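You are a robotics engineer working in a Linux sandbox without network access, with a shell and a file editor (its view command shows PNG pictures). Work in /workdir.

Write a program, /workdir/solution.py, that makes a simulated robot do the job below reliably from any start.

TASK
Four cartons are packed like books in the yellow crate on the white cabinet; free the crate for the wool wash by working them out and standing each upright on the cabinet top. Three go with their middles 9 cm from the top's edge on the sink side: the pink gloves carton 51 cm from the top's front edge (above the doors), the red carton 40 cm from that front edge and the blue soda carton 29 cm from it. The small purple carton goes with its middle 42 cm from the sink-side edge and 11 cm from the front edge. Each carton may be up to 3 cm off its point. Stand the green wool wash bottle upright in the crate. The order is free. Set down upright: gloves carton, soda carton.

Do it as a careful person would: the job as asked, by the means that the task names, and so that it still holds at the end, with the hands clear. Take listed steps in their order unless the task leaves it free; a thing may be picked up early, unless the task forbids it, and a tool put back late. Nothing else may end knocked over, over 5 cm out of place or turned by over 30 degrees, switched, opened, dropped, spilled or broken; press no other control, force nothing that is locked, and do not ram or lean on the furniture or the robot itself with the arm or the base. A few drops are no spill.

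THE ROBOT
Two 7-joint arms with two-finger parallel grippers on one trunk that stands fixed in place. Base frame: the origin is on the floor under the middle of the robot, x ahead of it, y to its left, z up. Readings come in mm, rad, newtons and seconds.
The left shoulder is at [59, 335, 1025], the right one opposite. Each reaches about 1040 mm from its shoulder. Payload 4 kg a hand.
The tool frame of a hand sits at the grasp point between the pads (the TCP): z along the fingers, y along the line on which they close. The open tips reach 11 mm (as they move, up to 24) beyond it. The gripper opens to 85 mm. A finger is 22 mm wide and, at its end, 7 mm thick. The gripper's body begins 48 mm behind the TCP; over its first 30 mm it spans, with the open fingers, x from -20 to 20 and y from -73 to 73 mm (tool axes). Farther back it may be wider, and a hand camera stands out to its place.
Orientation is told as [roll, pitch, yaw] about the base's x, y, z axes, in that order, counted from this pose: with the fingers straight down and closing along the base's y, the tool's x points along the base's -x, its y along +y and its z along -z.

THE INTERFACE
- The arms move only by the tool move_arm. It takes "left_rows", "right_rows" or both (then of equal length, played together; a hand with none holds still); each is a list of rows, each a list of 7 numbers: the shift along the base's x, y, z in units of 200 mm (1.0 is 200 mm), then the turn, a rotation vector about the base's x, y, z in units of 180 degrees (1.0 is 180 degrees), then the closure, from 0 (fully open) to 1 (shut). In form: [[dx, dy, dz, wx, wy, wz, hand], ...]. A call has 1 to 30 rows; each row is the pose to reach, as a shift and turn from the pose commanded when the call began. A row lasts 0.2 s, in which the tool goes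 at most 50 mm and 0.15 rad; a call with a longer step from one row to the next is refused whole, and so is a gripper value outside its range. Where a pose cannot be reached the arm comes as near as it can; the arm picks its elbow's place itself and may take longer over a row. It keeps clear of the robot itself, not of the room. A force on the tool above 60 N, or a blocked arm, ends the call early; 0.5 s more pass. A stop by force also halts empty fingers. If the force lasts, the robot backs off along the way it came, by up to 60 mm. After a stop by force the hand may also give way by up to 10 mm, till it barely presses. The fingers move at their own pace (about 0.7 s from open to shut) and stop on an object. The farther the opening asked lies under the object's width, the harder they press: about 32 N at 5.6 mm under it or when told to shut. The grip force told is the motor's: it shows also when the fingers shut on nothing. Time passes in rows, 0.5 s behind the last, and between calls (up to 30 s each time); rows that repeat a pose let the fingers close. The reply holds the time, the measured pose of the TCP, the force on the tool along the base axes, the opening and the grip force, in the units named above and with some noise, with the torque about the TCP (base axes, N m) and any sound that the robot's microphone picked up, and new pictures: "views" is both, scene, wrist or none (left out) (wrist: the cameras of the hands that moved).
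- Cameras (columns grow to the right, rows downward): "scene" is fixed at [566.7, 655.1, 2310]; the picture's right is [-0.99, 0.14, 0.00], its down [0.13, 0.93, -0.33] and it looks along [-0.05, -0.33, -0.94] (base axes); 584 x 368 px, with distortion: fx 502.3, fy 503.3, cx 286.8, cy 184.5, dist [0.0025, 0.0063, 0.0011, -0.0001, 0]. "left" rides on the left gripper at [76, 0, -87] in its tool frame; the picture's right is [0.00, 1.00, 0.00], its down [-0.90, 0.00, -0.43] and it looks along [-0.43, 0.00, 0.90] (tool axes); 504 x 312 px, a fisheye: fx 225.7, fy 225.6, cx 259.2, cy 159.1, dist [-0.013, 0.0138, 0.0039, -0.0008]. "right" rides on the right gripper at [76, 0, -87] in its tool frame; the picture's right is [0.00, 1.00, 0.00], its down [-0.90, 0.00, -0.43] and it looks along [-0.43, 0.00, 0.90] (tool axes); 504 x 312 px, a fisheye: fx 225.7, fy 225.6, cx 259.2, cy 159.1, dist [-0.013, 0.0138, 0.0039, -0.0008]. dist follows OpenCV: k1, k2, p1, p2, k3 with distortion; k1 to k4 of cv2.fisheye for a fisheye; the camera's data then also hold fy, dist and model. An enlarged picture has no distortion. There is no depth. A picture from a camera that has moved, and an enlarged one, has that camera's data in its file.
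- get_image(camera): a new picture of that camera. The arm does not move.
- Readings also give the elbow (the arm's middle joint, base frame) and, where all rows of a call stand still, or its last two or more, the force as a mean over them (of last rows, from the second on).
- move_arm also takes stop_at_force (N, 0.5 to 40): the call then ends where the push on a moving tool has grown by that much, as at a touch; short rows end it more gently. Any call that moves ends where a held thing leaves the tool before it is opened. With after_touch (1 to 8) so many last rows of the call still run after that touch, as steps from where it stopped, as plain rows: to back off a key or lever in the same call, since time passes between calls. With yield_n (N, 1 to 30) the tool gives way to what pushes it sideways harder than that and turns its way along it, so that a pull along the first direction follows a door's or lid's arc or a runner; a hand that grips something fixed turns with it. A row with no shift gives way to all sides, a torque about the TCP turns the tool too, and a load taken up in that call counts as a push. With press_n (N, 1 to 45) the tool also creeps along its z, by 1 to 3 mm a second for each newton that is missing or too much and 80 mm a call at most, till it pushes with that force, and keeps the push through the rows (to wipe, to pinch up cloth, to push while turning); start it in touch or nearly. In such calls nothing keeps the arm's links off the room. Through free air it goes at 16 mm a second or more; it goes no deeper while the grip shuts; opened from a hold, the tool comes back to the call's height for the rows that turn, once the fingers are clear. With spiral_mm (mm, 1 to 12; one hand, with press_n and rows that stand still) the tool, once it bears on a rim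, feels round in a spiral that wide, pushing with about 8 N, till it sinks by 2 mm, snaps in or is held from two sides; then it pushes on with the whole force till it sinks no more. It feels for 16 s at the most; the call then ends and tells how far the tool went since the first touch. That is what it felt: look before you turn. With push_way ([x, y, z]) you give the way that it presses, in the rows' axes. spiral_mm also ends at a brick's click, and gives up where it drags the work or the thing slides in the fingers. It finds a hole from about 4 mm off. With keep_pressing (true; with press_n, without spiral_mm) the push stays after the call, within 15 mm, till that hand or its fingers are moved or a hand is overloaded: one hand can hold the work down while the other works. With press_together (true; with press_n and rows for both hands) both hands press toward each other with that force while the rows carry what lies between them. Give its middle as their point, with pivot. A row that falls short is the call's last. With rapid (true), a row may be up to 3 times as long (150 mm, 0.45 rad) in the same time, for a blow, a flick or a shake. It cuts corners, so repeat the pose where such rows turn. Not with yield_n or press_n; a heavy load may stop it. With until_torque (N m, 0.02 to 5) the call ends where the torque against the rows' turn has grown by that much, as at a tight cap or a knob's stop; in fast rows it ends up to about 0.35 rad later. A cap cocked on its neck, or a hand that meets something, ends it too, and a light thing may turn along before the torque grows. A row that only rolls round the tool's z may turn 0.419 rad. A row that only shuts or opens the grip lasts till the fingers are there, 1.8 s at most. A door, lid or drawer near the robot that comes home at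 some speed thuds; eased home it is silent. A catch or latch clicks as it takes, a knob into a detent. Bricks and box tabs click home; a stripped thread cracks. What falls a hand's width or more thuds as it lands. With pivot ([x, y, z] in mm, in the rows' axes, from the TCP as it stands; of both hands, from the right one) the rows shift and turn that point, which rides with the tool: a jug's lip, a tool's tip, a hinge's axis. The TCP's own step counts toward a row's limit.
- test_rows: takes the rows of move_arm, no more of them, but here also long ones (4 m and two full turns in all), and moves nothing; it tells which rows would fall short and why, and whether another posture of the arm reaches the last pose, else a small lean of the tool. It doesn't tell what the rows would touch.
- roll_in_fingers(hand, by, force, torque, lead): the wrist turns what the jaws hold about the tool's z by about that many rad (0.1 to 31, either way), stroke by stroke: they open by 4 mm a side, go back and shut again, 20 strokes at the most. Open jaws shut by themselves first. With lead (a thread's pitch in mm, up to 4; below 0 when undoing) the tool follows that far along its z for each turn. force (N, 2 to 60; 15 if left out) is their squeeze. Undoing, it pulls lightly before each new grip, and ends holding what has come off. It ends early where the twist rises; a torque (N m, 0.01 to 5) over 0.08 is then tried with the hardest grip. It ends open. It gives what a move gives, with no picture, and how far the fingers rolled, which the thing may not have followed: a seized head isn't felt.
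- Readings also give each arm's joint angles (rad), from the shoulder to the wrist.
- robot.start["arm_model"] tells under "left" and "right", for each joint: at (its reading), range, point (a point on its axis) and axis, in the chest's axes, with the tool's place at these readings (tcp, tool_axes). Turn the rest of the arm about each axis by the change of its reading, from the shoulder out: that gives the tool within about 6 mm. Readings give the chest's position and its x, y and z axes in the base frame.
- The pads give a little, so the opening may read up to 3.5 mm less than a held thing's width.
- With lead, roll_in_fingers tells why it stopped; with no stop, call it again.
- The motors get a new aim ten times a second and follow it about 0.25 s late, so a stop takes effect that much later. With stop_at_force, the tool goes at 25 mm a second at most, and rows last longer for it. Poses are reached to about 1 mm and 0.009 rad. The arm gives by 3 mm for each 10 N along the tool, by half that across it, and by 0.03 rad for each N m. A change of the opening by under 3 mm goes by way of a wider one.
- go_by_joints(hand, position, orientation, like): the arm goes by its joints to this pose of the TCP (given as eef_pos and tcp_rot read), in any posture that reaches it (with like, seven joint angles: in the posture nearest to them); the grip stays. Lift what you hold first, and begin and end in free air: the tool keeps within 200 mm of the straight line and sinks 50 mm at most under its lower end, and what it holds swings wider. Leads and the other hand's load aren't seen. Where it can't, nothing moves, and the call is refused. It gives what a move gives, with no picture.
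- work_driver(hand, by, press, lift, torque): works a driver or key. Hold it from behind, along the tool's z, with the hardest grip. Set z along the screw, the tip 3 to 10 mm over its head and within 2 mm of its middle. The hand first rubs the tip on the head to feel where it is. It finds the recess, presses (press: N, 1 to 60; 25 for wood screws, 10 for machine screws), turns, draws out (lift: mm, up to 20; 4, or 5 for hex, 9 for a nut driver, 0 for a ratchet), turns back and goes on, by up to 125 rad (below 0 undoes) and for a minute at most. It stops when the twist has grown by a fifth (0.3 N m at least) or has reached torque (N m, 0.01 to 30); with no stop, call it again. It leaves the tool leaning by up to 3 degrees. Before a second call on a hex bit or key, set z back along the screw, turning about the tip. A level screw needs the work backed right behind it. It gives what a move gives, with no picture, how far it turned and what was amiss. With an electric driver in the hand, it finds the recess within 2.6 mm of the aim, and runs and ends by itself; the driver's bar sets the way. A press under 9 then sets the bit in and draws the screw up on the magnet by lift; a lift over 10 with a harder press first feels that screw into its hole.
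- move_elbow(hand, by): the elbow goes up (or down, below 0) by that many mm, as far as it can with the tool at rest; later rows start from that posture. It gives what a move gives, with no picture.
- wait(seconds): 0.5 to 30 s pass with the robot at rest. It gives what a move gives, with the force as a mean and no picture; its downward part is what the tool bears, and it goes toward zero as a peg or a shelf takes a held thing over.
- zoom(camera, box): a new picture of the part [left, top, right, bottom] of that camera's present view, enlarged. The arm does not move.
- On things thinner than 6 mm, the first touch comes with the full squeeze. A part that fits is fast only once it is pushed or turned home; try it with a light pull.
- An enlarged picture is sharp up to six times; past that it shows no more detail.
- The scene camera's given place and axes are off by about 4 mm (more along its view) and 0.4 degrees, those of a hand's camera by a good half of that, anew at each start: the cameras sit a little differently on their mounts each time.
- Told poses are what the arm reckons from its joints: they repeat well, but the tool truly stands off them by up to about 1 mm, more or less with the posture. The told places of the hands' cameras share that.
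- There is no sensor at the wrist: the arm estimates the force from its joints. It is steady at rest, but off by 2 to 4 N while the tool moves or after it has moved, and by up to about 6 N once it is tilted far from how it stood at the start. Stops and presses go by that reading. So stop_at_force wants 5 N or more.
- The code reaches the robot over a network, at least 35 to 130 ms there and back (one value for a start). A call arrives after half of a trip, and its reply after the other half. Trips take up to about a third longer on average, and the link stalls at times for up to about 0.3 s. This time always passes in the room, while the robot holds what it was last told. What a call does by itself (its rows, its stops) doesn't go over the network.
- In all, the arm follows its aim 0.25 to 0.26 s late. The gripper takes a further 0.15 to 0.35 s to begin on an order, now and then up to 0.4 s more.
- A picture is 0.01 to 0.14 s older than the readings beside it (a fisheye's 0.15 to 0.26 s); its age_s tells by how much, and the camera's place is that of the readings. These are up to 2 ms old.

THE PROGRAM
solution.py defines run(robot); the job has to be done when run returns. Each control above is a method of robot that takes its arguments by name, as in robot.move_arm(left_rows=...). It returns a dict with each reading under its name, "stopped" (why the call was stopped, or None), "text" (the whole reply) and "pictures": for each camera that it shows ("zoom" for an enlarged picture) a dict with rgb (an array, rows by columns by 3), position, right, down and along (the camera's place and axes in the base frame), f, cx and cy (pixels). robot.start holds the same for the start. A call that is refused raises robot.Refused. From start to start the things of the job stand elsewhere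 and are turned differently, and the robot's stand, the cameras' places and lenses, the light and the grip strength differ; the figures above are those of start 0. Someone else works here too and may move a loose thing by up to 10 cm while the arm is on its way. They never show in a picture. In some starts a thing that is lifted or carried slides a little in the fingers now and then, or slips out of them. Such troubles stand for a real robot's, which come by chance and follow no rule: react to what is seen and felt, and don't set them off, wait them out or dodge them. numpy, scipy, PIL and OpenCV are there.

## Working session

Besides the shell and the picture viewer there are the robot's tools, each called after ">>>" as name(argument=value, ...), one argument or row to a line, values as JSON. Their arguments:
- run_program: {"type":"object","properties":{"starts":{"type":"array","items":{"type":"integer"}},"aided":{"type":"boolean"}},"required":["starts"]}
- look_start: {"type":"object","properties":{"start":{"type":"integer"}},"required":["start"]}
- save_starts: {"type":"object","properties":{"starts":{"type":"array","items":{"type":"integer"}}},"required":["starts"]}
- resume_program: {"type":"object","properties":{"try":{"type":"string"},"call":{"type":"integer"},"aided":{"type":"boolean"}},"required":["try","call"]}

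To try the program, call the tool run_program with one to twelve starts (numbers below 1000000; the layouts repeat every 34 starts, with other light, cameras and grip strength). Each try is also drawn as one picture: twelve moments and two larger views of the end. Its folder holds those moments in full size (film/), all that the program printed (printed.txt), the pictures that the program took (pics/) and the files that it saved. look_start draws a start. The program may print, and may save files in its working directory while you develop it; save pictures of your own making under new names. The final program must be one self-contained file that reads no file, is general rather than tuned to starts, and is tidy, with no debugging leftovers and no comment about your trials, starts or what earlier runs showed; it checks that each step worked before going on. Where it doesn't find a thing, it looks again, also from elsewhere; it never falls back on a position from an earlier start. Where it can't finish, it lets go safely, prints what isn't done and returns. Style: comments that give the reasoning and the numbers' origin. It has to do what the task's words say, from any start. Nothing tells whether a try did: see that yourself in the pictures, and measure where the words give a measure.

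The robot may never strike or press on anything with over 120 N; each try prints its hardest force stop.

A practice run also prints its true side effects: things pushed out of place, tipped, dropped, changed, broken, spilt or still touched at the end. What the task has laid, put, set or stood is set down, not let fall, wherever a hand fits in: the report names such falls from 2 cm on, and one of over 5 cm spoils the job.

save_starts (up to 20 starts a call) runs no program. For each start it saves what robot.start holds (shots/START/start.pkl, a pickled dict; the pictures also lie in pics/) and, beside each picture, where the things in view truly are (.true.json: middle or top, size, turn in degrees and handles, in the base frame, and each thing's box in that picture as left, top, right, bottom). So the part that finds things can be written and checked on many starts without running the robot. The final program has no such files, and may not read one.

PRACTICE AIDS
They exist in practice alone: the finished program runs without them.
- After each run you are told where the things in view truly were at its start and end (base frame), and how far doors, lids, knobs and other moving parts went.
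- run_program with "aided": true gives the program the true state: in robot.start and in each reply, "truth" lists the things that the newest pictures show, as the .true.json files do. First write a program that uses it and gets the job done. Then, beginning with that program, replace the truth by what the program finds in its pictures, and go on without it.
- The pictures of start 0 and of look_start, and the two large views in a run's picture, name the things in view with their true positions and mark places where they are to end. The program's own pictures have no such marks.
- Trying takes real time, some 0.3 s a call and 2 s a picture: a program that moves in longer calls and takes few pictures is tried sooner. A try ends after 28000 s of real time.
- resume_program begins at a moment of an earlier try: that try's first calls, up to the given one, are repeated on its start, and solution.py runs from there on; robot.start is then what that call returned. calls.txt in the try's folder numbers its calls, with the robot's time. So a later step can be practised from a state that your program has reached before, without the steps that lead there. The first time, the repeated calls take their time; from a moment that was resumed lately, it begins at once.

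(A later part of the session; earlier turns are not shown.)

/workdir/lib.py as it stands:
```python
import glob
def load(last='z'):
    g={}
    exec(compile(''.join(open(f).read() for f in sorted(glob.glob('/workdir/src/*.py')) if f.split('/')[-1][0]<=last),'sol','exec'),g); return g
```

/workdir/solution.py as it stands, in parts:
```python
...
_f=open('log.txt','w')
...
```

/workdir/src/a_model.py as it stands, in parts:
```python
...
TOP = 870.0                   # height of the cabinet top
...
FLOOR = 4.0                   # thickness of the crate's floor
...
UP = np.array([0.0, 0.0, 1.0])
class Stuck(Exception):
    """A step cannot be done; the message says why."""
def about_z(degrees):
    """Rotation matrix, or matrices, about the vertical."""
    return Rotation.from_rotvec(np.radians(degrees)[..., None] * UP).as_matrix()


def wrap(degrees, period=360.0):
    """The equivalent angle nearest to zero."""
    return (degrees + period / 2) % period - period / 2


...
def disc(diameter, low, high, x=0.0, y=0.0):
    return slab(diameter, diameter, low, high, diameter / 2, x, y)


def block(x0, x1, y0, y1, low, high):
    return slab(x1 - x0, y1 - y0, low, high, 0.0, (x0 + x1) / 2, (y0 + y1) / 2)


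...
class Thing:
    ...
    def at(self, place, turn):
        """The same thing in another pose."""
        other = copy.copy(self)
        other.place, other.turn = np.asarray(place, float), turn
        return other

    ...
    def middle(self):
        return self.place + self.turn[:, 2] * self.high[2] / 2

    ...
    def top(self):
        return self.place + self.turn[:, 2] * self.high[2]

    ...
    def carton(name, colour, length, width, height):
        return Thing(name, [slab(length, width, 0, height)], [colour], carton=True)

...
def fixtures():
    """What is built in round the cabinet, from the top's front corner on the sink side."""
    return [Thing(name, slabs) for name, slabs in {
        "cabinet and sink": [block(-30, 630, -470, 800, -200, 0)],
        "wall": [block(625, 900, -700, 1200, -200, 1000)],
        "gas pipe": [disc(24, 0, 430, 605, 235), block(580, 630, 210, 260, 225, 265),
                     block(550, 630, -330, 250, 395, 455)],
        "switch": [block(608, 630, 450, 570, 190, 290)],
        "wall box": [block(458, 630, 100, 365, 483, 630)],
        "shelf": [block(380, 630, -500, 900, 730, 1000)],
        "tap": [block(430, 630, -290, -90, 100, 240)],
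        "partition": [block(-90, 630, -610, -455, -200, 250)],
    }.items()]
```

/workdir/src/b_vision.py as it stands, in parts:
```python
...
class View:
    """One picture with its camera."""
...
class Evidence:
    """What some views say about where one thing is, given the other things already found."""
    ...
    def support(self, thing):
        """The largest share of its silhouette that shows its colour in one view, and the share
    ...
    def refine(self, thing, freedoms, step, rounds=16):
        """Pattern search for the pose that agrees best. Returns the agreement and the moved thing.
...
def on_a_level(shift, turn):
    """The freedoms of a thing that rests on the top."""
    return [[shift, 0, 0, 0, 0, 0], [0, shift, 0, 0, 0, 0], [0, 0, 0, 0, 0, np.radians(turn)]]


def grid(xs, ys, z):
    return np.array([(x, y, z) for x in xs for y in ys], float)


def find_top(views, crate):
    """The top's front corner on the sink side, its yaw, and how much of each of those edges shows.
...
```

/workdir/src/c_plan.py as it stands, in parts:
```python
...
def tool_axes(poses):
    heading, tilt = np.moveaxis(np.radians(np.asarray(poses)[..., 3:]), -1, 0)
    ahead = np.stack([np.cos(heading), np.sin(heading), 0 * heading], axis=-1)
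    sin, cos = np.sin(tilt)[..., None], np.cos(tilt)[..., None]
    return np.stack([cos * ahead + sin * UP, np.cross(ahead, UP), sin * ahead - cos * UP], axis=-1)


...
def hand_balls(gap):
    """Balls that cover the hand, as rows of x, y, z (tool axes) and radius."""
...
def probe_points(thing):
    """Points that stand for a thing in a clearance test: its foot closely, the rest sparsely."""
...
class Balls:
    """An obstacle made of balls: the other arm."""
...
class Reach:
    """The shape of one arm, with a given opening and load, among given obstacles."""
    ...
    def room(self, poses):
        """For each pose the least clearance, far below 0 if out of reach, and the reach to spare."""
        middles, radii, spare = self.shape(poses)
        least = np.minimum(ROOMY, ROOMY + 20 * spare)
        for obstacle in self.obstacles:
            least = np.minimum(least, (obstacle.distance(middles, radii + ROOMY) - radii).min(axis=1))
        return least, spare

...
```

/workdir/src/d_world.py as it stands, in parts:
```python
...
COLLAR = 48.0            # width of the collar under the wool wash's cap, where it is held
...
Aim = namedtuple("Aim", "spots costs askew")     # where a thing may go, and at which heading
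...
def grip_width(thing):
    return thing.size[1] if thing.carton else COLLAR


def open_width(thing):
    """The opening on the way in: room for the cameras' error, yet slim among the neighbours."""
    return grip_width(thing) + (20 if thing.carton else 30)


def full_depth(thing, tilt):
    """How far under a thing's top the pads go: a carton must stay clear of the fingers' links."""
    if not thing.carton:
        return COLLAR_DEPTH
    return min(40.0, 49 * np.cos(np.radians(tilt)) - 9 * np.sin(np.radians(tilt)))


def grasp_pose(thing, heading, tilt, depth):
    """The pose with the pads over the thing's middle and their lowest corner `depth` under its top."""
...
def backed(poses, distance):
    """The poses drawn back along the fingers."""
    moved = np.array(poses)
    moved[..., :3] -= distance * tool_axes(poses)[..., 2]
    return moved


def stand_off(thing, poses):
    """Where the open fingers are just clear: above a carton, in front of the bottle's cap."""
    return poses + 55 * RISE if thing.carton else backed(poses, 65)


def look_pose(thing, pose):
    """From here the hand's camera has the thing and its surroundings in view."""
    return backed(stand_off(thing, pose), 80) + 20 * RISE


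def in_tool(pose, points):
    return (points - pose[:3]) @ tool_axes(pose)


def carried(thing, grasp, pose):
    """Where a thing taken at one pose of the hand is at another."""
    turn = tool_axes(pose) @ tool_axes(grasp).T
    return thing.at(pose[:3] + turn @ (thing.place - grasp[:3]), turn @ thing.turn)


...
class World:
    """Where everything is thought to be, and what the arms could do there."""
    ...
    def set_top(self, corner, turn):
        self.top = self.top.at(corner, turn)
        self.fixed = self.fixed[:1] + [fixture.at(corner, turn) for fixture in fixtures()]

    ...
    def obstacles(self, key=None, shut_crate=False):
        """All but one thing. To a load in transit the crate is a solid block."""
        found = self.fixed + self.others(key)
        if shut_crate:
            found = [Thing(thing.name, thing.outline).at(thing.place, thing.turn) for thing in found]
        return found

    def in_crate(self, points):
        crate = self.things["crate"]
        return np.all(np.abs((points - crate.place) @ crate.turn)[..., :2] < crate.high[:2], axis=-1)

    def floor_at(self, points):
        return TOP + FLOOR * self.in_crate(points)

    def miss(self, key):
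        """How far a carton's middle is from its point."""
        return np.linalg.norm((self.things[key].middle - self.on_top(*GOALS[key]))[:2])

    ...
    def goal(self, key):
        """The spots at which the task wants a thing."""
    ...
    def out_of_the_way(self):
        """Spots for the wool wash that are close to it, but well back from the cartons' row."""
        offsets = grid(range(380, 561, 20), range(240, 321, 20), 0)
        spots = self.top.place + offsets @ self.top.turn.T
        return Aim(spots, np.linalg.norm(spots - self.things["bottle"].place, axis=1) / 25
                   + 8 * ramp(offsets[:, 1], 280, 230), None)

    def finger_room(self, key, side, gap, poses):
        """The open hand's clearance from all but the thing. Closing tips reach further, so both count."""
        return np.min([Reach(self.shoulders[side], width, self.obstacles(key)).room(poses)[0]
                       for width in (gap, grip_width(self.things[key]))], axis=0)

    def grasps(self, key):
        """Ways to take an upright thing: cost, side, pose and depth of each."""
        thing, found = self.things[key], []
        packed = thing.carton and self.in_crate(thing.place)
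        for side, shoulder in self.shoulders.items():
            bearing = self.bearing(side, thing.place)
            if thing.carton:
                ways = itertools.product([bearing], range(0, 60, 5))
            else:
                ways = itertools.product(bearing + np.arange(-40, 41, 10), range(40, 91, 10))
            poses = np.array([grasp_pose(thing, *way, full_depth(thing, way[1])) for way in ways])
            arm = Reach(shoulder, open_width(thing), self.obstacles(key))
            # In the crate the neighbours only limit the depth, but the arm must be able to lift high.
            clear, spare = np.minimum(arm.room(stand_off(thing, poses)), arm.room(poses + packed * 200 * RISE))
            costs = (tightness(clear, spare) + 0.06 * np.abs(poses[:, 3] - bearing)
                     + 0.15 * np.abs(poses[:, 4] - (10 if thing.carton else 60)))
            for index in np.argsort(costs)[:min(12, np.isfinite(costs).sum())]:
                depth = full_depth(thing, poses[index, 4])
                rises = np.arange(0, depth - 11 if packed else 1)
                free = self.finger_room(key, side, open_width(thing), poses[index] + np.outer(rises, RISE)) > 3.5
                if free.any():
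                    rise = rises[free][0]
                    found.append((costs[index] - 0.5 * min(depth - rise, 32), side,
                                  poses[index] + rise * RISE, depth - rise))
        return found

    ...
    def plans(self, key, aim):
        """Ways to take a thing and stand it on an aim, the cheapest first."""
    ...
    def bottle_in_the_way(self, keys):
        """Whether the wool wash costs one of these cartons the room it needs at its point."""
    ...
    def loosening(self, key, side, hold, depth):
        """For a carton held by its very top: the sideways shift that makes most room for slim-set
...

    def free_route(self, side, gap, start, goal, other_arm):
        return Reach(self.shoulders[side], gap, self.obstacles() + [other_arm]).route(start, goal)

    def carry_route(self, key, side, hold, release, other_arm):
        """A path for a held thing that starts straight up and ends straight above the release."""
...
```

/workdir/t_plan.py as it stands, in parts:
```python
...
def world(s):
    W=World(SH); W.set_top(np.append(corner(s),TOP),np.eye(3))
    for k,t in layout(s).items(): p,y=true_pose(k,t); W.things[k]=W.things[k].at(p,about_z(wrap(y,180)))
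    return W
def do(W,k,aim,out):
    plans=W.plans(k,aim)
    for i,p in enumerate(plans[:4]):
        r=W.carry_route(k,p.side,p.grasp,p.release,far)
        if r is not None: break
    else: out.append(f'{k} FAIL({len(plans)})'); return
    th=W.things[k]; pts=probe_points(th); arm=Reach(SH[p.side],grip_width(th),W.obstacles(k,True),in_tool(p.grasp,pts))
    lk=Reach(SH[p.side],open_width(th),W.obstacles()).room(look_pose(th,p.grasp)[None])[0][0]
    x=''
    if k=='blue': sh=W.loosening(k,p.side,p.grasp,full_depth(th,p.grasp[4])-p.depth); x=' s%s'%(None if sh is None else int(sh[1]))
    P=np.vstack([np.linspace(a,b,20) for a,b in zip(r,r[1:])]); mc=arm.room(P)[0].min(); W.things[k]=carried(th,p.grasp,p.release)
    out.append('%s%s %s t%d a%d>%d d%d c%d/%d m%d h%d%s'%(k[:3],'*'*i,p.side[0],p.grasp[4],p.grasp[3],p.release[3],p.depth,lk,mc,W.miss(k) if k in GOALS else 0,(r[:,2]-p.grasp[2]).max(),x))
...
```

```bash
cd /workdir && python3 - <<'E'
p='src/a_model.py'; s=open(p).read()
s=s.replace("disc(24, 0, 430, 605, 235), block(580, 630, 210, 260, 225, 265),","disc(24, 0, 430, 606, 235), block(600, 630, 215, 255, 229, 245),")
open(p,'w').write(s)
p='src/d_world.py'; s=open(p).read()
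a=s.index('def look_pose'); b=s.index('def in_tool'); s=s[:a]+s[b:]
s=s.replace("bearing + np.arange(-40, 41, 10), range(40, 91, 10)","bearing + np.arange(-40, 41, 5), range(40, 91, 5)")
s=s.replace('''    def free_route(''','''    def look_pose(self, key, side, pose):
        """A pose behind the stand-off, as far back as there is room, with the thing well in view."""
        thing = self.things[key]
        start = stand_off(thing, pose)
        paths = np.array([np.linspace(start, backed(start, back) + rise * RISE, 8)
                          for back, rise in ((80, 20), (80, 0), (40, 20), (40, 0), (0, 20), (0, 0))])
        arm = Reach(self.shoulders[side], open_width(thing), self.obstacles(key))
        clear = arm.room(paths.reshape(-1, 5))[0].reshape(len(paths), -1).min(axis=1)
        return paths[np.argmax(clear >= min(12, clear[-1] - 1)), -1]

    def free_route(''')
open(p,'w').write(s)
s=open('t_plan.py').read().replace("look_pose(th,p.grasp)","W.look_pose(k,p.side,p.grasp)"); open('t_plan.py','w').write(s)
E
python3 t_plan.py "[7,21,32,14,33,11]" | sed 's/.*|bot/bot/'
cat > src/e_arm.py <<'E'
# ------------------------------------------------------------------ the arms

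ZERO_AXES = np.diag([-1.0, 1.0, -1.0])     # the tool's axes where tcp_rot reads zero
FULL_GAP = 85.0
# Strides in mm a row. The turn per row is a fifth of that in degrees: 7 at most, of 8.6 allowed.
TRAVEL, CARRY, CAREFUL, FEELING = 35.0, 24.0, 12.0, 4.0


class Arm:
    """One arm: its readings, and its moves along poses."""

    def __init__(self, robot, readings, side):
        self.robot, self.readings, self.side = robot, readings, side
        self.asked = FULL_GAP      # the opening that every row repeats

    def read(self, name):
        return np.array(self.readings[f"{self.side}_{name}"], float)

    @property
    def axes(self):
        return Rotation.from_euler("xyz", self.read("tcp_rot")).as_matrix() @ ZERO_AXES

    @property
    def pose(self):
        axes = self.axes
        angles = np.arctan2([axes[0, 1], axes[2, 0]], [-axes[1, 1], -axes[2, 2]])
        return np.append(self.read("eef_pos"), np.degrees(angles))

    def body(self):
        """The hand and the forearm as an obstacle."""
        hand = hand_balls(FULL_GAP)
        middles = self.read("eef_pos") + hand[:, :3] @ self.axes.T
        return Balls(np.vstack([middles, np.linspace(middles[-1], self.read("elbow"), 6)]),
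                     np.append(hand[:, 3], [55] * 6))

    def rows(self, shifts, turns):
        """The argument for move_arm, from shifts in mm and rotation vectors in rad."""
        closure = np.full(len(shifts), 1 - self.asked / FULL_GAP)
        return {f"{self.side}_rows": np.column_stack([shifts / 200, turns / np.pi, closure]).tolist()}

    def rows_to(self, poses):
        return self.rows(poses[:, :3] - self.read("eef_pos"),
                         Rotation.from_matrix(tool_axes(poses) @ self.axes.T).as_rotvec())

    def play(self, rows, **options):
        """One call of move_arm. Returns why it was stopped, or None."""
        self.readings.update(self.robot.move_arm(**rows, **options))
        return self.readings["stopped"]

    def can_follow(self, corners):
        """Whether the arm's joints allow the whole path, starting from where it is."""
        return "would fall short" not in self.robot.test_rows(**self.rows_to(np.array(corners[:30])))["text"]

    def follow(self, corners, stride, **options):
        """Goes through the poses, with half strides round each. Returns why it was stopped, or None."""
        poses = [self.pose]
        for corner in corners:
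            change = corner - poses[-1]
            count = np.ceil(max(np.linalg.norm(change[:3]), 5 * np.linalg.norm(change[3:])) / stride)
            if count and np.abs(change).max() > 1:
                poses.extend(poses[-1] + np.minimum((np.arange(count + 1) + 0.5) / count, 1)[:, None] * change)
        for first in range(1, len(poses), 30):
            part = np.array(poses[first:first + 30])
            stopped = self.play(self.rows_to(part), **options)
            if stopped:
                return stopped
            if np.linalg.norm((self.pose - part[-1]) * SWING) > 15:
                raise Stuck(f"the {self.side} arm did not get to where it was sent")
        return None

    def go(self, corners, stride=TRAVEL):
        """A move through free air, on which no stop is expected."""
        stopped = self.follow(corners, stride)
        if stopped:
            raise Stuck(stopped)

    def set_gap(self, gap):
        self.asked = gap
        self.play(self.rows(np.zeros((1, 3)), np.zeros((1, 3))))

    def holds(self, thing):
        """Empty fingers go on to the opening asked, and there the motor's force falls away."""
        return self.read("finger_gap") > grip_width(thing) - 3.5 and self.read("gripper_force") > 2.5

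    def unfold(self, pose, posture):
        """From the start, fingers down: up, the camera round to the robot's side, then to a known posture."""
        still, shares = np.zeros((12, 3)), np.linspace(0, 1, 13)[1:, None]
        # 1220 mm is above all that stands near the front edge.
        rise = max(1220 - self.read("eef_pos")[2], 0)
        # The half turn goes the way that brings the last joint back toward its middle.
        axis = self.robot.start["arm_model"][self.side]["axis"][6]
        roll = -np.pi * np.sign(axis[2] * self.read("joint angles")[6])
        stopped = (self.play(self.rows(shares[1::2] * rise * UP, still[1::2]))
                   or self.play(self.rows(still, shares * roll * UP)))
        if stopped:
            raise Stuck(stopped)
        self.take_posture(pose, posture)

    def take_posture(self, pose, posture):
        orientation = Rotation.from_matrix(tool_axes(pose) @ ZERO_AXES).as_euler("xyz")
        self.readings.update(self.robot.go_by_joints(
            hand=self.side, position=pose[:3].tolist(), orientation=orientation.tolist(), like=posture))
        if np.linalg.norm((self.pose - pose) * SWING) > 15:
            raise Stuck(f"the {self.side} arm did not get to its ready pose")


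E
cat > src/f_job.py <<'E'
# ------------------------------------------------------------------- the job

# The tallest carton can be pinched above its neighbours; each one taken then frees the next.
ORDER = ("pink", "blue", "red", "purple", "bottle")

# Poses above everything on the cabinet, from which the hands' cameras survey it.
VIEWPOINTS = [{"left": np.array(left, float), "right": np.array(right, float)} for left, right in (
    ([400, 330, 1260, -20, 35], [400, -240, 1260, 15, 35]),
    ([430, 330, 1340, -25, 68], [430, -240, 1300, 25, 68]),
    ([400, 520, 1340, -35, 60], [420, -40, 1330, 5, 60]),
    ([420, 120, 1330, -5, 60], [400, -440, 1310, 35, 60]))]
# Joint angles for the first viewpoint, with the elbow up and each joint far from its ends.
POSTURES = {"left": [0, -0.3, 0, 1.6, -0.3, 1.3, 0.5], "right": [0.4, -0.3, 0, 1.6, 0, 1.3, -0.1]}

# The opening asked lies this far under a thing's width. 4.6 mm gives about 15 N, which the three
# light cartons bear uncrushed; the soda and the bottle weigh 1 kg each and get the full grip.
SQUEEZE = {"pink": 4.6, "red": 4.6, "purple": 4.6, "blue": 8.0, "bottle": 8.0}


def convincing(evidence, thing):
    """Whether enough of a fitted thing shows its colour, and little of it plain background."""
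    shown, denied = evidence.support(thing)
    return shown > 0.2 and denied < 0.35


class Job:
    def __init__(self, robot):
        self.robot, self.readings = robot, dict(robot.start)
        self.arms = {side: Arm(robot, self.readings, side) for side in ("left", "right")}
        chest = np.array(self.readings["chest position"], float)
        self.world = World({side: chest + robot.start["arm_model"][side]["point"][1] for side in self.arms})
        self.things = self.world.things
        self.held = None       # the arm and the name of what it holds

    # ---- looking

    def look(self, *cameras):
        return [View(self.robot.get_image(camera=camera)["pictures"][camera]) for camera in cameras]

    def search(self, key, views, spots):
        """Looks for a thing standing on any of the spots. Returns whether it was found."""
        thing, others = self.things[key], self.world.others(key)
        evidence = Evidence(thing, views, others)
        turns = about_z(np.arange(0.0, 360 if thing.carton else 180, 30))
        fit = evidence.search(spots + thing.high[2] / 2 * UP, turns, others)[1]
        if convincing(evidence, fit):
            self.things[key] = fit
        return convincing(evidence, fit)

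    def spots_round(self, point, reach, step):
        """Places to stand on, in the crate or beside it, near a point."""
        spots = point + grid(*[np.arange(-reach, reach + 1, step)] * 2, 0)
        spots[:, 2] = self.world.floor_at(spots)
        return spots

    def find_room(self, views):
        """Finds the big things, then the top round the crate, then the wool wash on the top."""
        within_reach = grid(np.arange(300, 1000, 30), np.arange(-450, 800, 30), TOP)
        if not all(self.search(key, views, within_reach) for key in ("ammonia", "jug", "crate")):
            return False
        corner, turn, edges_shown = find_top(views, self.things["crate"])
        self.world.set_top(corner, turn)
        whole_top = corner + grid(np.arange(30, 600, 22), np.arange(30, 800, 22), 0) @ turn.T
        return edges_shown > 0.7 and self.search("bottle", views, whole_top)

    def find_cartons(self, views):
        """The cartons hide each other from afar, so a hand looks into the crate from above."""
        crate = self.things["crate"]
        arm = self.arms["right" if crate.place[1] < 100 else "left"]
        for offset in ([-50, 0, 290], [-70, -60, 300], [-70, 60, 300]):
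            self.park(self.other(arm))
            self.travel(arm, np.append(crate.place + offset, [0, 35]))
            views = views + self.look(arm.side)
            inside = crate.place + FLOOR * UP + grid(np.arange(-60, 61, 15), np.arange(-110, 111, 10), 0) @ crate.turn.T
            if all(self.search(key, views, inside) for key in ORDER[:4]):
                return
        raise Stuck("the cartons were not all found in the crate")

    def survey(self):
        for arm in self.arms.values():
            arm.unfold(VIEWPOINTS[0][arm.side], POSTURES[arm.side])
        views = self.look("left", "right")
        for poses in VIEWPOINTS[1:]:
            for arm in sorted(self.arms.values(), key=lambda arm: -abs(poses[arm.side][1])):
                arm.go([poses[arm.side]])
            views += self.look("left", "right", "scene")
            if self.find_room(views):
                return self.find_cartons(views)
        raise Stuck("the cabinet top and the things on it were not all found")

    def locate(self, key, views):
        """Measures a thing from close by; if it isn't there, searches as far as it may have been moved."""
        for attempt in range(2):
            thing = self.things[key]
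            evidence = Evidence(thing, views, self.world.others(key), unhidden=thing.carton)
            fit = evidence.refine(thing, on_a_level(6, 6), 4, 22)[1]
            if convincing(evidence, fit):
                self.things[key] = fit
                return
            if attempt or not self.search(key, views, self.spots_round(thing.place, 150, 15)):
                raise Stuck(f"the {thing.name} is not seen standing near its last place")

    def notice_moves(self, views, busy=None):
        """Follows the free-standing things that are clearly no longer where they were."""
        for key, thing in list(self.things.items()):
            if key == busy or key != "crate" and self.world.in_crate(thing.place):
                continue
            evidence = Evidence(thing, views, self.world.others(key))
            denied = evidence.support(thing)[1]
            if denied > 0.3 and self.search(key, views, self.spots_round(thing.place, 120, 20)):
                fit = self.things[key]
                if evidence.support(fit)[1] > denied - 0.2 or np.linalg.norm(fit.place - thing.place) < 15:
                    self.things[key] = thing

    def seen_in_hand(self, arm, thing):
        """Fits a held thing in the hand's picture. It can slide between the pads and swing about them."""
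        across = arm.axes[:, 1]
        along = np.cross(across, UP)
        freedoms = [[0, 0, 4, 0, 0, 0], [*4 * along, 0, 0, 0], [*1.5 * across, 0, 0, 0]]
        if thing.carton:
            freedoms.append([*-0.02 * thing.high[2] * along, *0.04 * across])
        return Evidence(thing, self.look(arm.side), unhidden=True).refine(thing, freedoms, 3, 26)[1]

    # ---- moving the empty hand

    def other(self, arm):
        return next(other for other in self.arms.values() if other is not arm)

    def travel(self, arm, pose):
        route = self.world.free_route(arm.side, arm.asked, arm.pose, pose, self.other(arm).body())
        if route is None:
            raise Stuck(f"no clear way for the {arm.side} arm")
        arm.go(route[1:])

    def park(self, arm):
        """Puts an arm beside the work and in front of it, its camera toward the cabinet."""
        sink_edge = self.world.top.place[1]
        if arm.side == "left":
            pose = np.array([330, np.clip(sink_edge + 620, 330, 620), 1300, -25, 55])
        else:
            pose = np.array([330, np.clip(sink_edge - 200, -520, -280), 1300, 25, 55])
        if np.linalg.norm((arm.pose - pose) * SWING) > 20:
            self.travel(arm, pose)

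    # ---- moving one thing

    def choose(self, key, aim):
        """The best plan whose paths are clear and within the joints' ranges, and the way to its look pose."""
        thing = self.things[key]
        for plan in self.world.plans(key, aim)[:10]:
            arm = self.arms[plan.side]
            self.park(self.other(arm))
            body = self.other(arm).body()
            carry = self.world.carry_route(key, arm.side, plan.grasp, plan.release, body)
            if carry is None:
                continue
            way_in = self.world.free_route(arm.side, open_width(thing), arm.pose,
                                           self.world.look_pose(key, arm.side, plan.grasp), body)
            if way_in is not None and arm.can_follow([*way_in[1:], plan.grasp, *carry, plan.release]):
                return plan, way_in[1:]
        raise Stuck(f"no clear way to move the {thing.name}")

    def approach(self, key, aim):
        """Brings an open hand to the stand-off, looking on the way. Returns the arm and its grasp."""
        for _ in range(4):
            plan, way_in = self.choose(key, aim)
            arm, planned_for = self.arms[plan.side], dict(self.things)
            arm.asked = open_width(self.things[key])
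            arm.go(way_in)
            views = self.look(arm.side)
            self.notice_moves(views + self.look(self.other(arm).side, "scene"), key)
            self.locate(key, views)
            if self.unchanged(planned_for):
                arm.go([stand_off(self.things[key], grasp_pose(self.things[key], *plan.grasp[3:], plan.depth))], CARRY)
                self.locate(key, views + self.look(arm.side))
                if self.unchanged(planned_for):
                    return arm, plan
        raise Stuck(f"the {self.things[key].name} does not stay put")

    def unchanged(self, before):
        """Whether all things are so near their former poses that a plan for those still holds."""
        return all(np.linalg.norm(thing.place - before[key].place) < 10
                   and (not thing.carton or abs(wrap(thing.yaw - before[key].yaw, 180)) < 10)
                   for key, thing in self.things.items())

    def grip(self, arm, key, grasp):
        """Goes in with the open fingers, feeling for anything in the way, and closes them."""
        thing = self.things[key]
        for force in (8, 12):      # the force reading drifts by some newtons, so one stop may be false
            if not arm.follow([grasp], FEELING + 1, stop_at_force=force):
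                break
        if np.linalg.norm(arm.pose[:3] - grasp[:3]) > 6:
            raise Stuck(f"the fingers met something on the way to the {thing.name}")
        arm.set_gap(grip_width(thing) - SQUEEZE[key])
        if not arm.holds(thing) or arm.read("finger_gap") > grip_width(thing) + 5:
            raise Stuck(f"the fingers did not close on the {thing.name} as expected")
        # The pads have centred the thing between them, and squared a carton.
        across = arm.axes[:, 1]
        turn = about_z(thing.yaw + wrap(arm.pose[3] - thing.yaw, 180)) if thing.carton else thing.turn
        self.things[key] = thing.at(thing.place + across * (across @ (arm.pose[:3] - thing.top)), turn)
        self.held = arm, key

    def deepen(self, arm, key, depth):
        """Trades a grip on a carton's very top for a deep one, easing it from its neighbour first."""
        more = full_depth(self.things[key], arm.pose[4]) - depth
        shift = self.world.loosening(key, arm.side, arm.pose, more)
        if shift is None:
            return depth
        if shift.any():
            hold = arm.pose
            self.carry(arm, key, [hold + 6 * RISE, hold + shift + 6 * RISE], CAREFUL / 2)
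            self.set_down(arm, key)
        arm.set_gap(grip_width(self.things[key]) + 5)
        self.held = None
        self.grip(arm, key, grasp_pose(self.things[key], *arm.pose[3:], depth + more))
        return depth + more

    def carry(self, arm, key, corners, stride, **options):
        """Moves the held thing and its model. Returns whether a touch ended the move."""
        hold = arm.pose
        try:
            stopped = arm.follow(corners, stride, **options) or ""
        finally:
            self.things[key] = carried(self.things[key], hold, arm.pose)
        if "left the tool" in stopped or not arm.holds(self.things[key]):
            self.held = None
            raise Stuck(f"the {self.things[key].name} slipped out of the fingers")
        if stopped and not options:
            raise Stuck(stopped)
        return bool(stopped)

    def height(self, key):
        """How far a held thing's lowest point is above what lies under it."""
        thing = self.things[key]
        return probe_points(thing)[:, 2].min() - self.world.floor_at(thing.place)

    def set_down(self, arm, key):
        """Lowers the held thing until it is felt to stand."""
        if self.height(key) > 30:
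            self.carry(arm, key, [arm.pose - (self.height(key) - 25) * RISE], CARRY)
        for force in (6, 9):       # a stop in mid-air may be the drift of the force reading
            touched = self.carry(arm, key, [arm.pose - (self.height(key) + 10) * RISE], FEELING, stop_at_force=force)
            if not touched or self.height(key) < 5:
                break
        # Up to 20 mm early is put down to a slide that the camera has missed.
        if self.height(key) > 20:
            raise Stuck(f"something is under the {self.things[key].name}")

    def watch_grip(self, arm, key):
        """Takes a picture of the grip as it is. Returns a function that measures how far the thing
        has moved in the fingers since, and moves its model with it."""
        hold, thing = arm.pose, self.things[key]
        first = self.seen_in_hand(arm, thing)

        def slide():
            # Only the change of the fit is used, so that its own error cancels.
            expected = carried(first, hold, arm.pose)
            seen, model = self.seen_in_hand(arm, expected), carried(thing, hold, arm.pose)
            turn = seen.turn @ expected.turn.T
            self.things[key] = model.at(seen.place + turn @ (model.place - expected.place), turn @ model.turn)
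            return np.linalg.norm(seen.top - expected.top)
        return slide

    def let_go(self, arm):
        """Opens the fingers, draws them back, and lets a thing that was held rest where it is."""

    def move(self, key, aim):
        arm, plan = self.approach(key, aim)
        ...
E
```

```text
bot l t60 a5>-42 d53 c23/0 m0 h143
bot l t55 a-17>-47 d53 c19/2 m0 h139
bot l t45 a28>-13 d53 c10/9 m0 h224
bot l t50 a7>-40 d53 c16/9 m0 h145
bot r t60 a27>6 d53 c22/11 m0 h146
bot r t70 a23>51 d53 c30/10 m0 h136
```

```bash
cd /workdir && python3 - <<'E'
p='src/f_job.py'; s=open(p).read()
s=s[:s.index('    def let_go(self, arm):')]+'''    def route_to(self, arm, key, aim):
        """The path for a held thing to above the aim's best spot."""
        cost, release = self.world.release(key, arm.side, arm.pose, aim)
        route = self.world.carry_route(key, arm.side, arm.pose, release, self.other(arm).body())
        if not np.isfinite(cost) or route is None:
            raise Stuck(f"no clear way for the {self.things[key].name}")
        return route

    def let_go(self, arm, key):
        """Stands the thing down if it is still in the air, draws the hand back, and looks where it is."""
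        if self.held and self.height(key) > 50:
            self.carry(arm, key, self.route_to(arm, key, self.world.anywhere_near(key)), CARRY)
        if self.held and self.height(key) > 5:
            self.set_down(arm, key)
        self.held = None
        thing, pose = self.things[key], arm.pose
        # Between the cartons in the crate there is only room for a slim opening.
        packed = thing.carton and self.world.in_crate(thing.place)
        arm.set_gap(grip_width(thing) + 5 if packed else open_width(thing) - 6)
        self.things[key] = thing.at(np.append(thing.place[:2], self.world.floor_at(thing.place)), about_z(thing.yaw))
        arm.go([stand_off(thing, pose)], CAREFUL)
        views = self.look(arm.side)
        arm.go([self.world.look_pose(key, arm.side, pose)], CARRY)
        self.locate(key, views + self.look(arm.side))

    def move(self, key, aim):
        """Takes a thing and stands it on the aim. Whatever happens, it ends with the hand empty."""
        arm, plan = self.approach(key, aim)
        try:
            self.grip(arm, key, grasp_pose(self.things[key], *plan.grasp[3:], plan.depth))
            # A thing may slide some 15 mm in the fingers on its way; a grip should outlast that.
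            if plan.depth < 26:
                self.deepen(arm, key, plan.depth)
            slide = self.watch_grip(arm, key)
            route = self.route_to(arm, key, aim)
            # The grip is tried with a short lift, from which the thing can still be put back.
            self.carry(arm, key, [arm.pose + min(route[0, 2] - arm.pose[2], 40) * RISE], CAREFUL)
            if slide() > 9 or self.things[key].lean > 6:
                raise Stuck(f"the {self.things[key].name} has slid in the fingers")
            self.carry(arm, key, route, CARRY)
            slide()
            self.set_down(arm, key)
        finally:
            self.let_go(arm, key)

    # ---- the whole

    def undone(self):
        """The things that are not known to be in place. 8 mm are kept back for the measuring error."""
        def done(key):
            thing = self.things[key]
            if thing.place is None or thing.lean > 10:
                return False
            return self.world.miss(key) < GOAL_TOLERANCE - 8 if thing.carton else self.world.in_crate(thing.place)
        return [key for key in ORDER if not done(key)]

    def stand_back(self):
        """Takes both hands clear and looks over the cabinet once more."""
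        for arm in self.arms.values():
            self.park(arm)
        self.notice_moves(self.look("left", "right", "scene"))

    def work(self):
        self.survey()
        tries = Counter()

        def open_steps():
            return [key for key in self.undone() if tries[key] < 6]

        while open_steps():
            key, row = open_steps()[0], [key for key in open_steps() if key in ORDER[:3]]
            aim = self.world.goal(key)
            if tries["bottle"] < 3 and self.world.bottle_in_the_way(row):
                key, aim = "bottle", self.world.out_of_the_way()
            tries[key] += 1
            try:
                self.move(key, aim)
            except Stuck as trouble:
                print(f"Trouble: {trouble}.")
            if not open_steps():
                self.stand_back()


def run(robot):
    job = Job(robot)
    try:
        job.work()
    except (Stuck, robot.Refused) as trouble:
        print(f"Stopped: {trouble}.")
    left = [job.things[key].name for key in job.undone()]
    print(f"Not done: {', '.join(left)}." if left else "Done: the cartons stand at their points, the wool wash in the crate.")
'''
s=s.replace('''        if shift is None:
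            return depth
''','''        if shift is None:
            return
''').replace("        return depth + more\n","")
open(p,'w').write(s)
p='src/d_world.py'; s=open(p).read()
s=s.replace('''    def finger_room(''','''    def anywhere_near(self, key):
        """Spots all over the top, the nearer to the thing the better."""
        spots = self.top.place + grid(range(80, 541, 65), range(80, 721, 65), 0) @ self.top.turn.T
        return Aim(spots, np.linalg.norm(spots - self.things[key].place, axis=1) / 10, None)

    def finger_room(''')
open(p,'w').write(s)
E
cat > dev.py <<'E'


# ================= development wrapper (not part of the final program) =================
import pickle as _pk, time as _tm, traceback as _tb, builtins as _bi
_N={'pink':'gloves box','red':'colour catcher box','blue':'washing soda box','purple':'moth sachet box','bottle':'wool wash bottle','crate':'can crate','ammonia':'ammonia bottle','jug':'bleach jug'}
_K={v:k for k,v in _N.items()}; _f=open('log.txt','w'); _L=[]; _T={}; _S={'clock':0,'tag':[]}
np.set_printoptions(precision=1,suppress=True,linewidth=250)
def _log(*a): _f.write('%5.1f '%_S['clock']+' '.join(str(x) for x in a)+'\n'); _f.flush()
def print(*a): _bi.print(*a); _log('PRINT',*a)
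def _truth(r):
    for t in r.get('truth') or []:
        if t['name'] in _K and 'centre' in t: _T[_K[t['name']]]=dict(t,clock=r.get('clock',_S['clock']))
class _Proxy:
    def __init__(s,r): s._r=r; s.start=r.start; s.Refused=r.Refused; _truth(r.start); s.n=0
    def __getattr__(s,name):
        def call(**kw):
            r=getattr(s._r,name)(**kw); s.n+=1; _S['clock']=r.get('clock',_S['clock']); _truth(r); tag='/'.join(_S['tag'])
            _L.append((tag,dict(r)))
            if name=='test_rows':
                if 'fall short' in r['text']: _log('#%d'%s.n,tag,'TEST',r['text'][:200])
            elif name not in('get_image',):
                h=kw.get('hand') or ('left' if 'left_rows' in kw else 'right'); R=Rotation.from_euler('xyz',r[h+'_tcp_rot']).as_matrix()@ZERO_AXES
                _log('#%d'%s.n,tag,h[0],len(kw.get(h+'_rows',[])),np.round(r[h+'_eef_pos']).astype(int),'%d/%d'%tuple(np.degrees(np.arctan2([R[0,1],R[2,0]],[-R[1,1],-R[2,2]])).round()),'F',np.round(r[h+'_wrist_force']).astype(int),'g',r[h+'_finger_gap'],r[h+'_gripper_force'],'q',np.round(r[h+'_joint angles'],1),(r['stopped'] or '')[16:70],r.get('heard',''))
            return r
        return call
def _err(job,k):
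    th=job.things[k]; t=_T.get(k)
    if th.place is None: return k+' none'
    if t is None: return '%s at %s y%d'%(k,th.place.round(),th.yaw)
    yaw=t['yaw']+(90 if k=='crate' else 0); p=np.array(t['centre'],float)
    if k=='bottle' and t['tilt']<20: p+=5*about_z(yaw)[:,0]+[0,0,17.5]
    e=th.middle-p
    return '%s err %s y%d lean %d/%d%s'%(k,e if k in GOALS or k=='bottle' else e[:2],wrap(th.yaw-yaw,180) if k!='ammonia' else 0,th.lean,t['tilt'],' OLD' if _S['clock']-t['clock']>4 else '')
def _wrap(name,after=None):
    fn=getattr(Job,name)
    def w(self,*a,**k):
        key=next((x for x in a if isinstance(x,str)),None); _S['tag'].append(name if name!='move' else key); t0=_tm.process_time()
        try:
            r=fn(self,*a,**k)
            if after: r=after(self,key,r,a) or r
            return r
        except Stuck as e: _log('   STUCK in',name,e); raise
        finally: _S['tag'].pop()
    setattr(Job,name,w)
def _slide(job,key,fn,a):
    def s():
        _S['tag'].append('slide'); r=fn(); _S['tag'].pop(); _log('   slide %.1f'%r,_err(job,key)); return r
    return s
_conv=convincing
def convincing(e,t): _S['sup']='sup %.2f den %.2f'%e.support(t); return _conv(e,t)
for _n in('move','approach','park','grip','deepen','set_down','let_go','find_cartons','stand_back','notice_moves'): _wrap(_n)
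_wrap('search',lambda j,k,r,a:_log('   search','/'.join(_S['tag']),r,_err(j,k),_S['sup']))
_wrap('locate',lambda j,k,r,a:_log('   locate',_err(j,k),_S['sup'],'miss %d'%j.world.miss(k) if k in GOALS else ''))
_wrap('find_room',lambda j,k,r,a:_log('   top',j.world.top.place,'%.2f'%j.world.top.yaw))
_wrap('choose',lambda j,k,r,a:_log('   plan',r[0].side,'%.0f'%r[0].cost,r[0].grasp,'d%d'%r[0].depth,r[0].release))
_wrap('watch_grip',_slide)
_run=run
def run(robot):
    try: _run(_Proxy(robot))
    except Exception: _log(_tb.format_exc()); _bi.print(_tb.format_exc()[-600:])
    _pk.dump(_L,open('log.pkl','wb'))
E
cat > build.sh <<'E'
#!/bin/bash
# build.sh [dev]: concatenates src into solution.py
cd /workdir; cat src/*.py > solution.py; [ "$1" = dev ] && cat dev.py >> solution.py; python3 -m py_compile solution.py && wc -l solution.py; rm -rf __pycache__
E
chmod +x build.sh; ./build.sh dev; df -h /workdir | tail -1
```

```text
1347 solution.py
/dev/vda        252G  2.3G   79G   3% /
```

>>> run_program(
  starts=[0,7,32,59],
  aided=true,
)

```text
start 0: the program ran to its end; ended at 224 s after 131 calls; force stops 0; side effects: none; picture: runs/009_start0/film.png
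truly, at the start (base frame, mm): gloves box middle [440.0, -12.0, 964.0], turned 0.0 degrees; white cabinet top top [620.0, 150.0, 870.0], turned -90.0 degrees; colour catcher box middle [440.0, 32.0, 949.0], turned 0.0 degrees; washing soda box middle [440.0, 84.0, 959.0], turned 0.0 degrees; moth sachet box middle [440.0, -56.0, 944.0], turned 0.0 degrees; wool wash bottle middle [863.0, -64.0, 993.0], turned -12.0 degrees; ammonia bottle cap middle [632.0, 134.0, 1179.0], turned -49.0 degrees; ammonia bottle middle [632.0, 134.0, 1028.0], turned -49.0 degrees; can crate middle [440.0, -1.0, 915.0], turned -90.0 degrees; bleach jug cap middle [707.0, 233.0, 1227.0], turned -35.0 degrees; bleach jug middle [708.0, 232.0, 1053.0], turned -35.0 degrees
truly, at the end (base frame, mm): gloves box middle [827.0, -158.0, 960.0], turned 13.0 degrees; white cabinet top top [620.0, 150.0, 870.0], turned -90.0 degrees; colour catcher box middle [723.0, -158.0, 945.0], turned 65.0 degrees; washing soda box middle [607.0, -157.0, 955.0], turned 68.0 degrees; moth sachet box middle [428.0, 179.0, 940.0], turned -4.0 degrees; wool wash bottle middle [436.0, -6.0, 997.0], turned 15.0 degrees; can crate top [440.0, -1.0, 874.0], turned -90.0 degrees; ammonia bottle cap middle [632.0, 134.0, 1179.0], turned -49.0 degrees; bleach jug cap middle [707.0, 233.0, 1227.0], turned -35.0 degrees; wool wash bottle cap middle [441.0, -5.0, 1132.0], turned 15.0 degrees
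truly, parts that move: hot tap turns from 0 (shut) to 120 (open) degrees: 0 at the start, 0 to 0 on the way, 0 at the end; gas cock turns from 90 (shut) to 0 (open) degrees: -0 at the start, -0 to -0 on the way, -0 at the end; cold tap turns from 0 (shut) to 120 (open) degrees: 0 at the start, 0 to 0 on the way, 0 at the end; washer wall switch turns from -7 (shut) to 7 (open) degrees: 7 at the start, 7 to 7 on the way, 7 at the end
Done: the cartons stand at their points, the wool wash in the crate.

start 7: the program ran to its end; ended at 343 s after 216 calls; force stops 0; side effects: none; picture: runs/009_start7/film.png
truly, at the start (base frame, mm): gloves box middle [457.0, -41.0, 964.0], turned 0.0 degrees; white cabinet top top [670.0, 200.0, 870.0], turned -90.0 degrees; colour catcher box middle [457.0, 3.0, 949.0], turned 0.0 degrees; washing soda box middle [457.0, 55.0, 959.0], turned 0.0 degrees; moth sachet box middle [457.0, -85.0, 944.0], turned 0.0 degrees; wool wash bottle middle [946.0, 109.0, 993.0], turned -141.0 degrees; ammonia bottle cap middle [649.0, 105.0, 1179.0], turned -49.0 degrees; ammonia bottle middle [649.0, 105.0, 1028.0], turned -49.0 degrees; can crate middle [457.0, -30.0, 915.0], turned -90.0 degrees; bleach jug middle [725.0, 203.0, 1053.0], turned -35.0 degrees; bleach jug cap middle [724.0, 204.0, 1227.0], turned -35.0 degrees
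truly, at the end (base frame, mm): gloves box middle [879.0, -107.0, 960.0], turned 15.0 degrees; colour catcher box middle [770.0, -105.0, 945.0], turned 78.0 degrees; washing soda box middle [662.0, -106.0, 955.0], turned 61.0 degrees; moth sachet box middle [481.0, 225.0, 940.0], turned 53.0 degrees; wool wash bottle middle [938.0, 112.0, 993.0], turned -143.0 degrees; can crate top [457.0, -28.0, 874.0], turned -90.0 degrees
truly, parts that move: hot tap turns from 0 (shut) to 120 (open) degrees: 0 at the start, 0 to 0 on the way, 0 at the end; gas cock turns from 90 (shut) to 0 (open) degrees: -0 at the start, -0 to -0 on the way, -0 at the end; washer wall switch turns from -7 (shut) to 7 (open) degrees: 7 at the start, 7 to 7 on the way, 7 at the end; cold tap turns from 0 (shut) to 120 (open) degrees: 0 at the start, 0 to 0 on the way, 0 at the end
Trouble: no clear way to move the pink gloves carton.
Trouble: no clear way to move the pink gloves carton.
Trouble: no clear way to move the pink gloves carton.
Trouble: no clear way to move the pink gloves carton.
Trouble: no clear way to move the pink gloves carton.
Trouble: stopped in row 4 (left hand): the arm was blocked; the commanded pose is now the measured one.
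Trouble: stopped in row 4 (left hand): the arm was blocked; the commanded pose is now the measured one.
Trouble: stopped in row 4 (left hand): the arm was blocked; the commanded pose is now the measured one.
Trouble: stopped in row 4 (left hand): the arm was blocked; the commanded pose is now the measured one.
Trouble: stopped in row 4 (left hand): the arm was blocked; the commanded pose is now the measured one.
Trouble: stopped in row 4 (left hand): the arm was blocked; the commanded pose is now the measured one.
Not done: pink gloves carton, wool wash bottle.

start 32: the program ran to its end; ended at 20 s after 13 calls; force stops 0; side effects: none; picture: runs/009_start32/film.png
truly, at the start (base frame, mm): gloves box middle [440.0, 233.0, 964.0], turned 0.0 degrees; white cabinet top top [620.0, 450.0, 870.0], turned -90.0 degrees; colour catcher box middle [440.0, 277.0, 949.0], turned 0.0 degrees; washing soda box middle [440.0, 329.0, 959.0], turned 0.0 degrees; moth sachet box middle [440.0, 189.0, 944.0], turned 0.0 degrees; wool wash bottle middle [883.0, 462.0, 993.0], turned -73.0 degrees; ammonia bottle cap middle [632.0, 379.0, 1179.0], turned -49.0 degrees; ammonia bottle middle [632.0, 379.0, 1028.0], turned -49.0 degrees; can crate middle [440.0, 244.0, 915.0], turned -90.0 degrees; bleach jug cap middle [707.0, 478.0, 1227.0], turned -35.0 degrees; bleach jug middle [708.0, 477.0, 1053.0], turned -35.0 degrees
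truly, at the end (base frame, mm): gloves box middle [440.0, 233.0, 964.0], turned 0.0 degrees; white cabinet top top [620.0, 450.0, 870.0], turned -90.0 degrees; colour catcher box middle [440.0, 277.0, 949.0], turned 0.0 degrees; washing soda box middle [440.0, 329.0, 959.0], turned 0.0 degrees; moth sachet box middle [440.0, 189.0, 944.0], turned 0.0 degrees; wool wash bottle middle [883.0, 462.0, 993.0], turned -73.0 degrees; ammonia bottle cap middle [632.0, 379.0, 1179.0], turned -49.0 degrees; bleach jug cap middle [707.0, 478.0, 1227.0], turned -35.0 degrees; ammonia bottle middle [632.0, 379.0, 1028.0], turned -49.0 degrees; striped rag middle [852.0, 284.0, 1455.0], its own corners [[849.0, 400.0, 1468.0], [853.0, 182.0, 1475.0], [861.0, 173.0, 1446.0], [884.0, 388.0, 1446.0]], 24% lying open; bleach jug middle [708.0, 477.0, 1053.0], turned -35.0 degrees; can crate middle [440.0, 244.0, 915.0], turned -90.0 degrees
Stopped: no clear way for the right arm.
Not done: pink gloves carton, blue soda carton, red carton, purple carton, wool wash bottle.

start 59: the program ran to its end; ended at 232 s after 151 calls; force stops 0; side effects: none; picture: runs/009_start59/film.png
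truly, at the start (base frame, mm): gloves box middle [440.0, -32.0, 964.0], turned 0.0 degrees; white cabinet top top [620.0, 150.0, 870.0], turned -90.0 degrees; colour catcher box middle [440.0, 12.0, 949.0], turned 0.0 degrees; washing soda box middle [440.0, 64.0, 959.0], turned 0.0 degrees; moth sachet box middle [440.0, -76.0, 944.0], turned 0.0 degrees; wool wash bottle middle [772.0, -32.0, 993.0], turned 145.0 degrees; ammonia bottle cap middle [632.0, 114.0, 1179.0], turned -49.0 degrees; can crate middle [440.0, -21.0, 915.0], turned -90.0 degrees; ammonia bottle middle [632.0, 114.0, 1028.0], turned -49.0 degrees; bleach jug cap middle [707.0, 213.0, 1227.0], turned -35.0 degrees; bleach jug middle [708.0, 212.0, 1053.0], turned -35.0 degrees
truly, at the end (base frame, mm): gloves box middle [819.0, -158.0, 960.0], turned 13.0 degrees; white cabinet top top [620.0, 150.0, 870.0], turned -90.0 degrees; colour catcher box middle [714.0, -159.0, 945.0], turned 66.0 degrees; washing soda box middle [598.0, -161.0, 955.0], turned 68.0 degrees; moth sachet box middle [416.0, 171.0, 940.0], turned 15.0 degrees; wool wash bottle middle [441.0, -22.0, 997.0], turned 164.0 degrees; can crate top [439.0, -12.0, 874.0], turned -91.0 degrees; ammonia bottle cap middle [632.0, 114.0, 1179.0], turned -49.0 degrees; bleach jug cap middle [707.0, 213.0, 1227.0], turned -35.0 degrees; wool wash bottle cap middle [437.0, -21.0, 1132.0], turned 164.0 degrees
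truly, parts that move: hot tap turns from 0 (shut) to 120 (open) degrees: 0 at the start, 0 to 0 on the way, 0 at the end; gas cock turns from 90 (shut) to 0 (open) degrees: -0 at the start, -0 to -0 on the way, -0 at the end; washer wall switch turns from -7 (shut) to 7 (open) degrees: 7 at the start, 7 to 7 on the way, 7 at the end; cold tap turns from 0 (shut) to 120 (open) degrees: 0 at the start, 0 to 0 on the way, 0 at the end
Trouble: the blue soda carton slipped out of the fingers.
Done: the cartons stand at their points, the wool wash in the crate.
```

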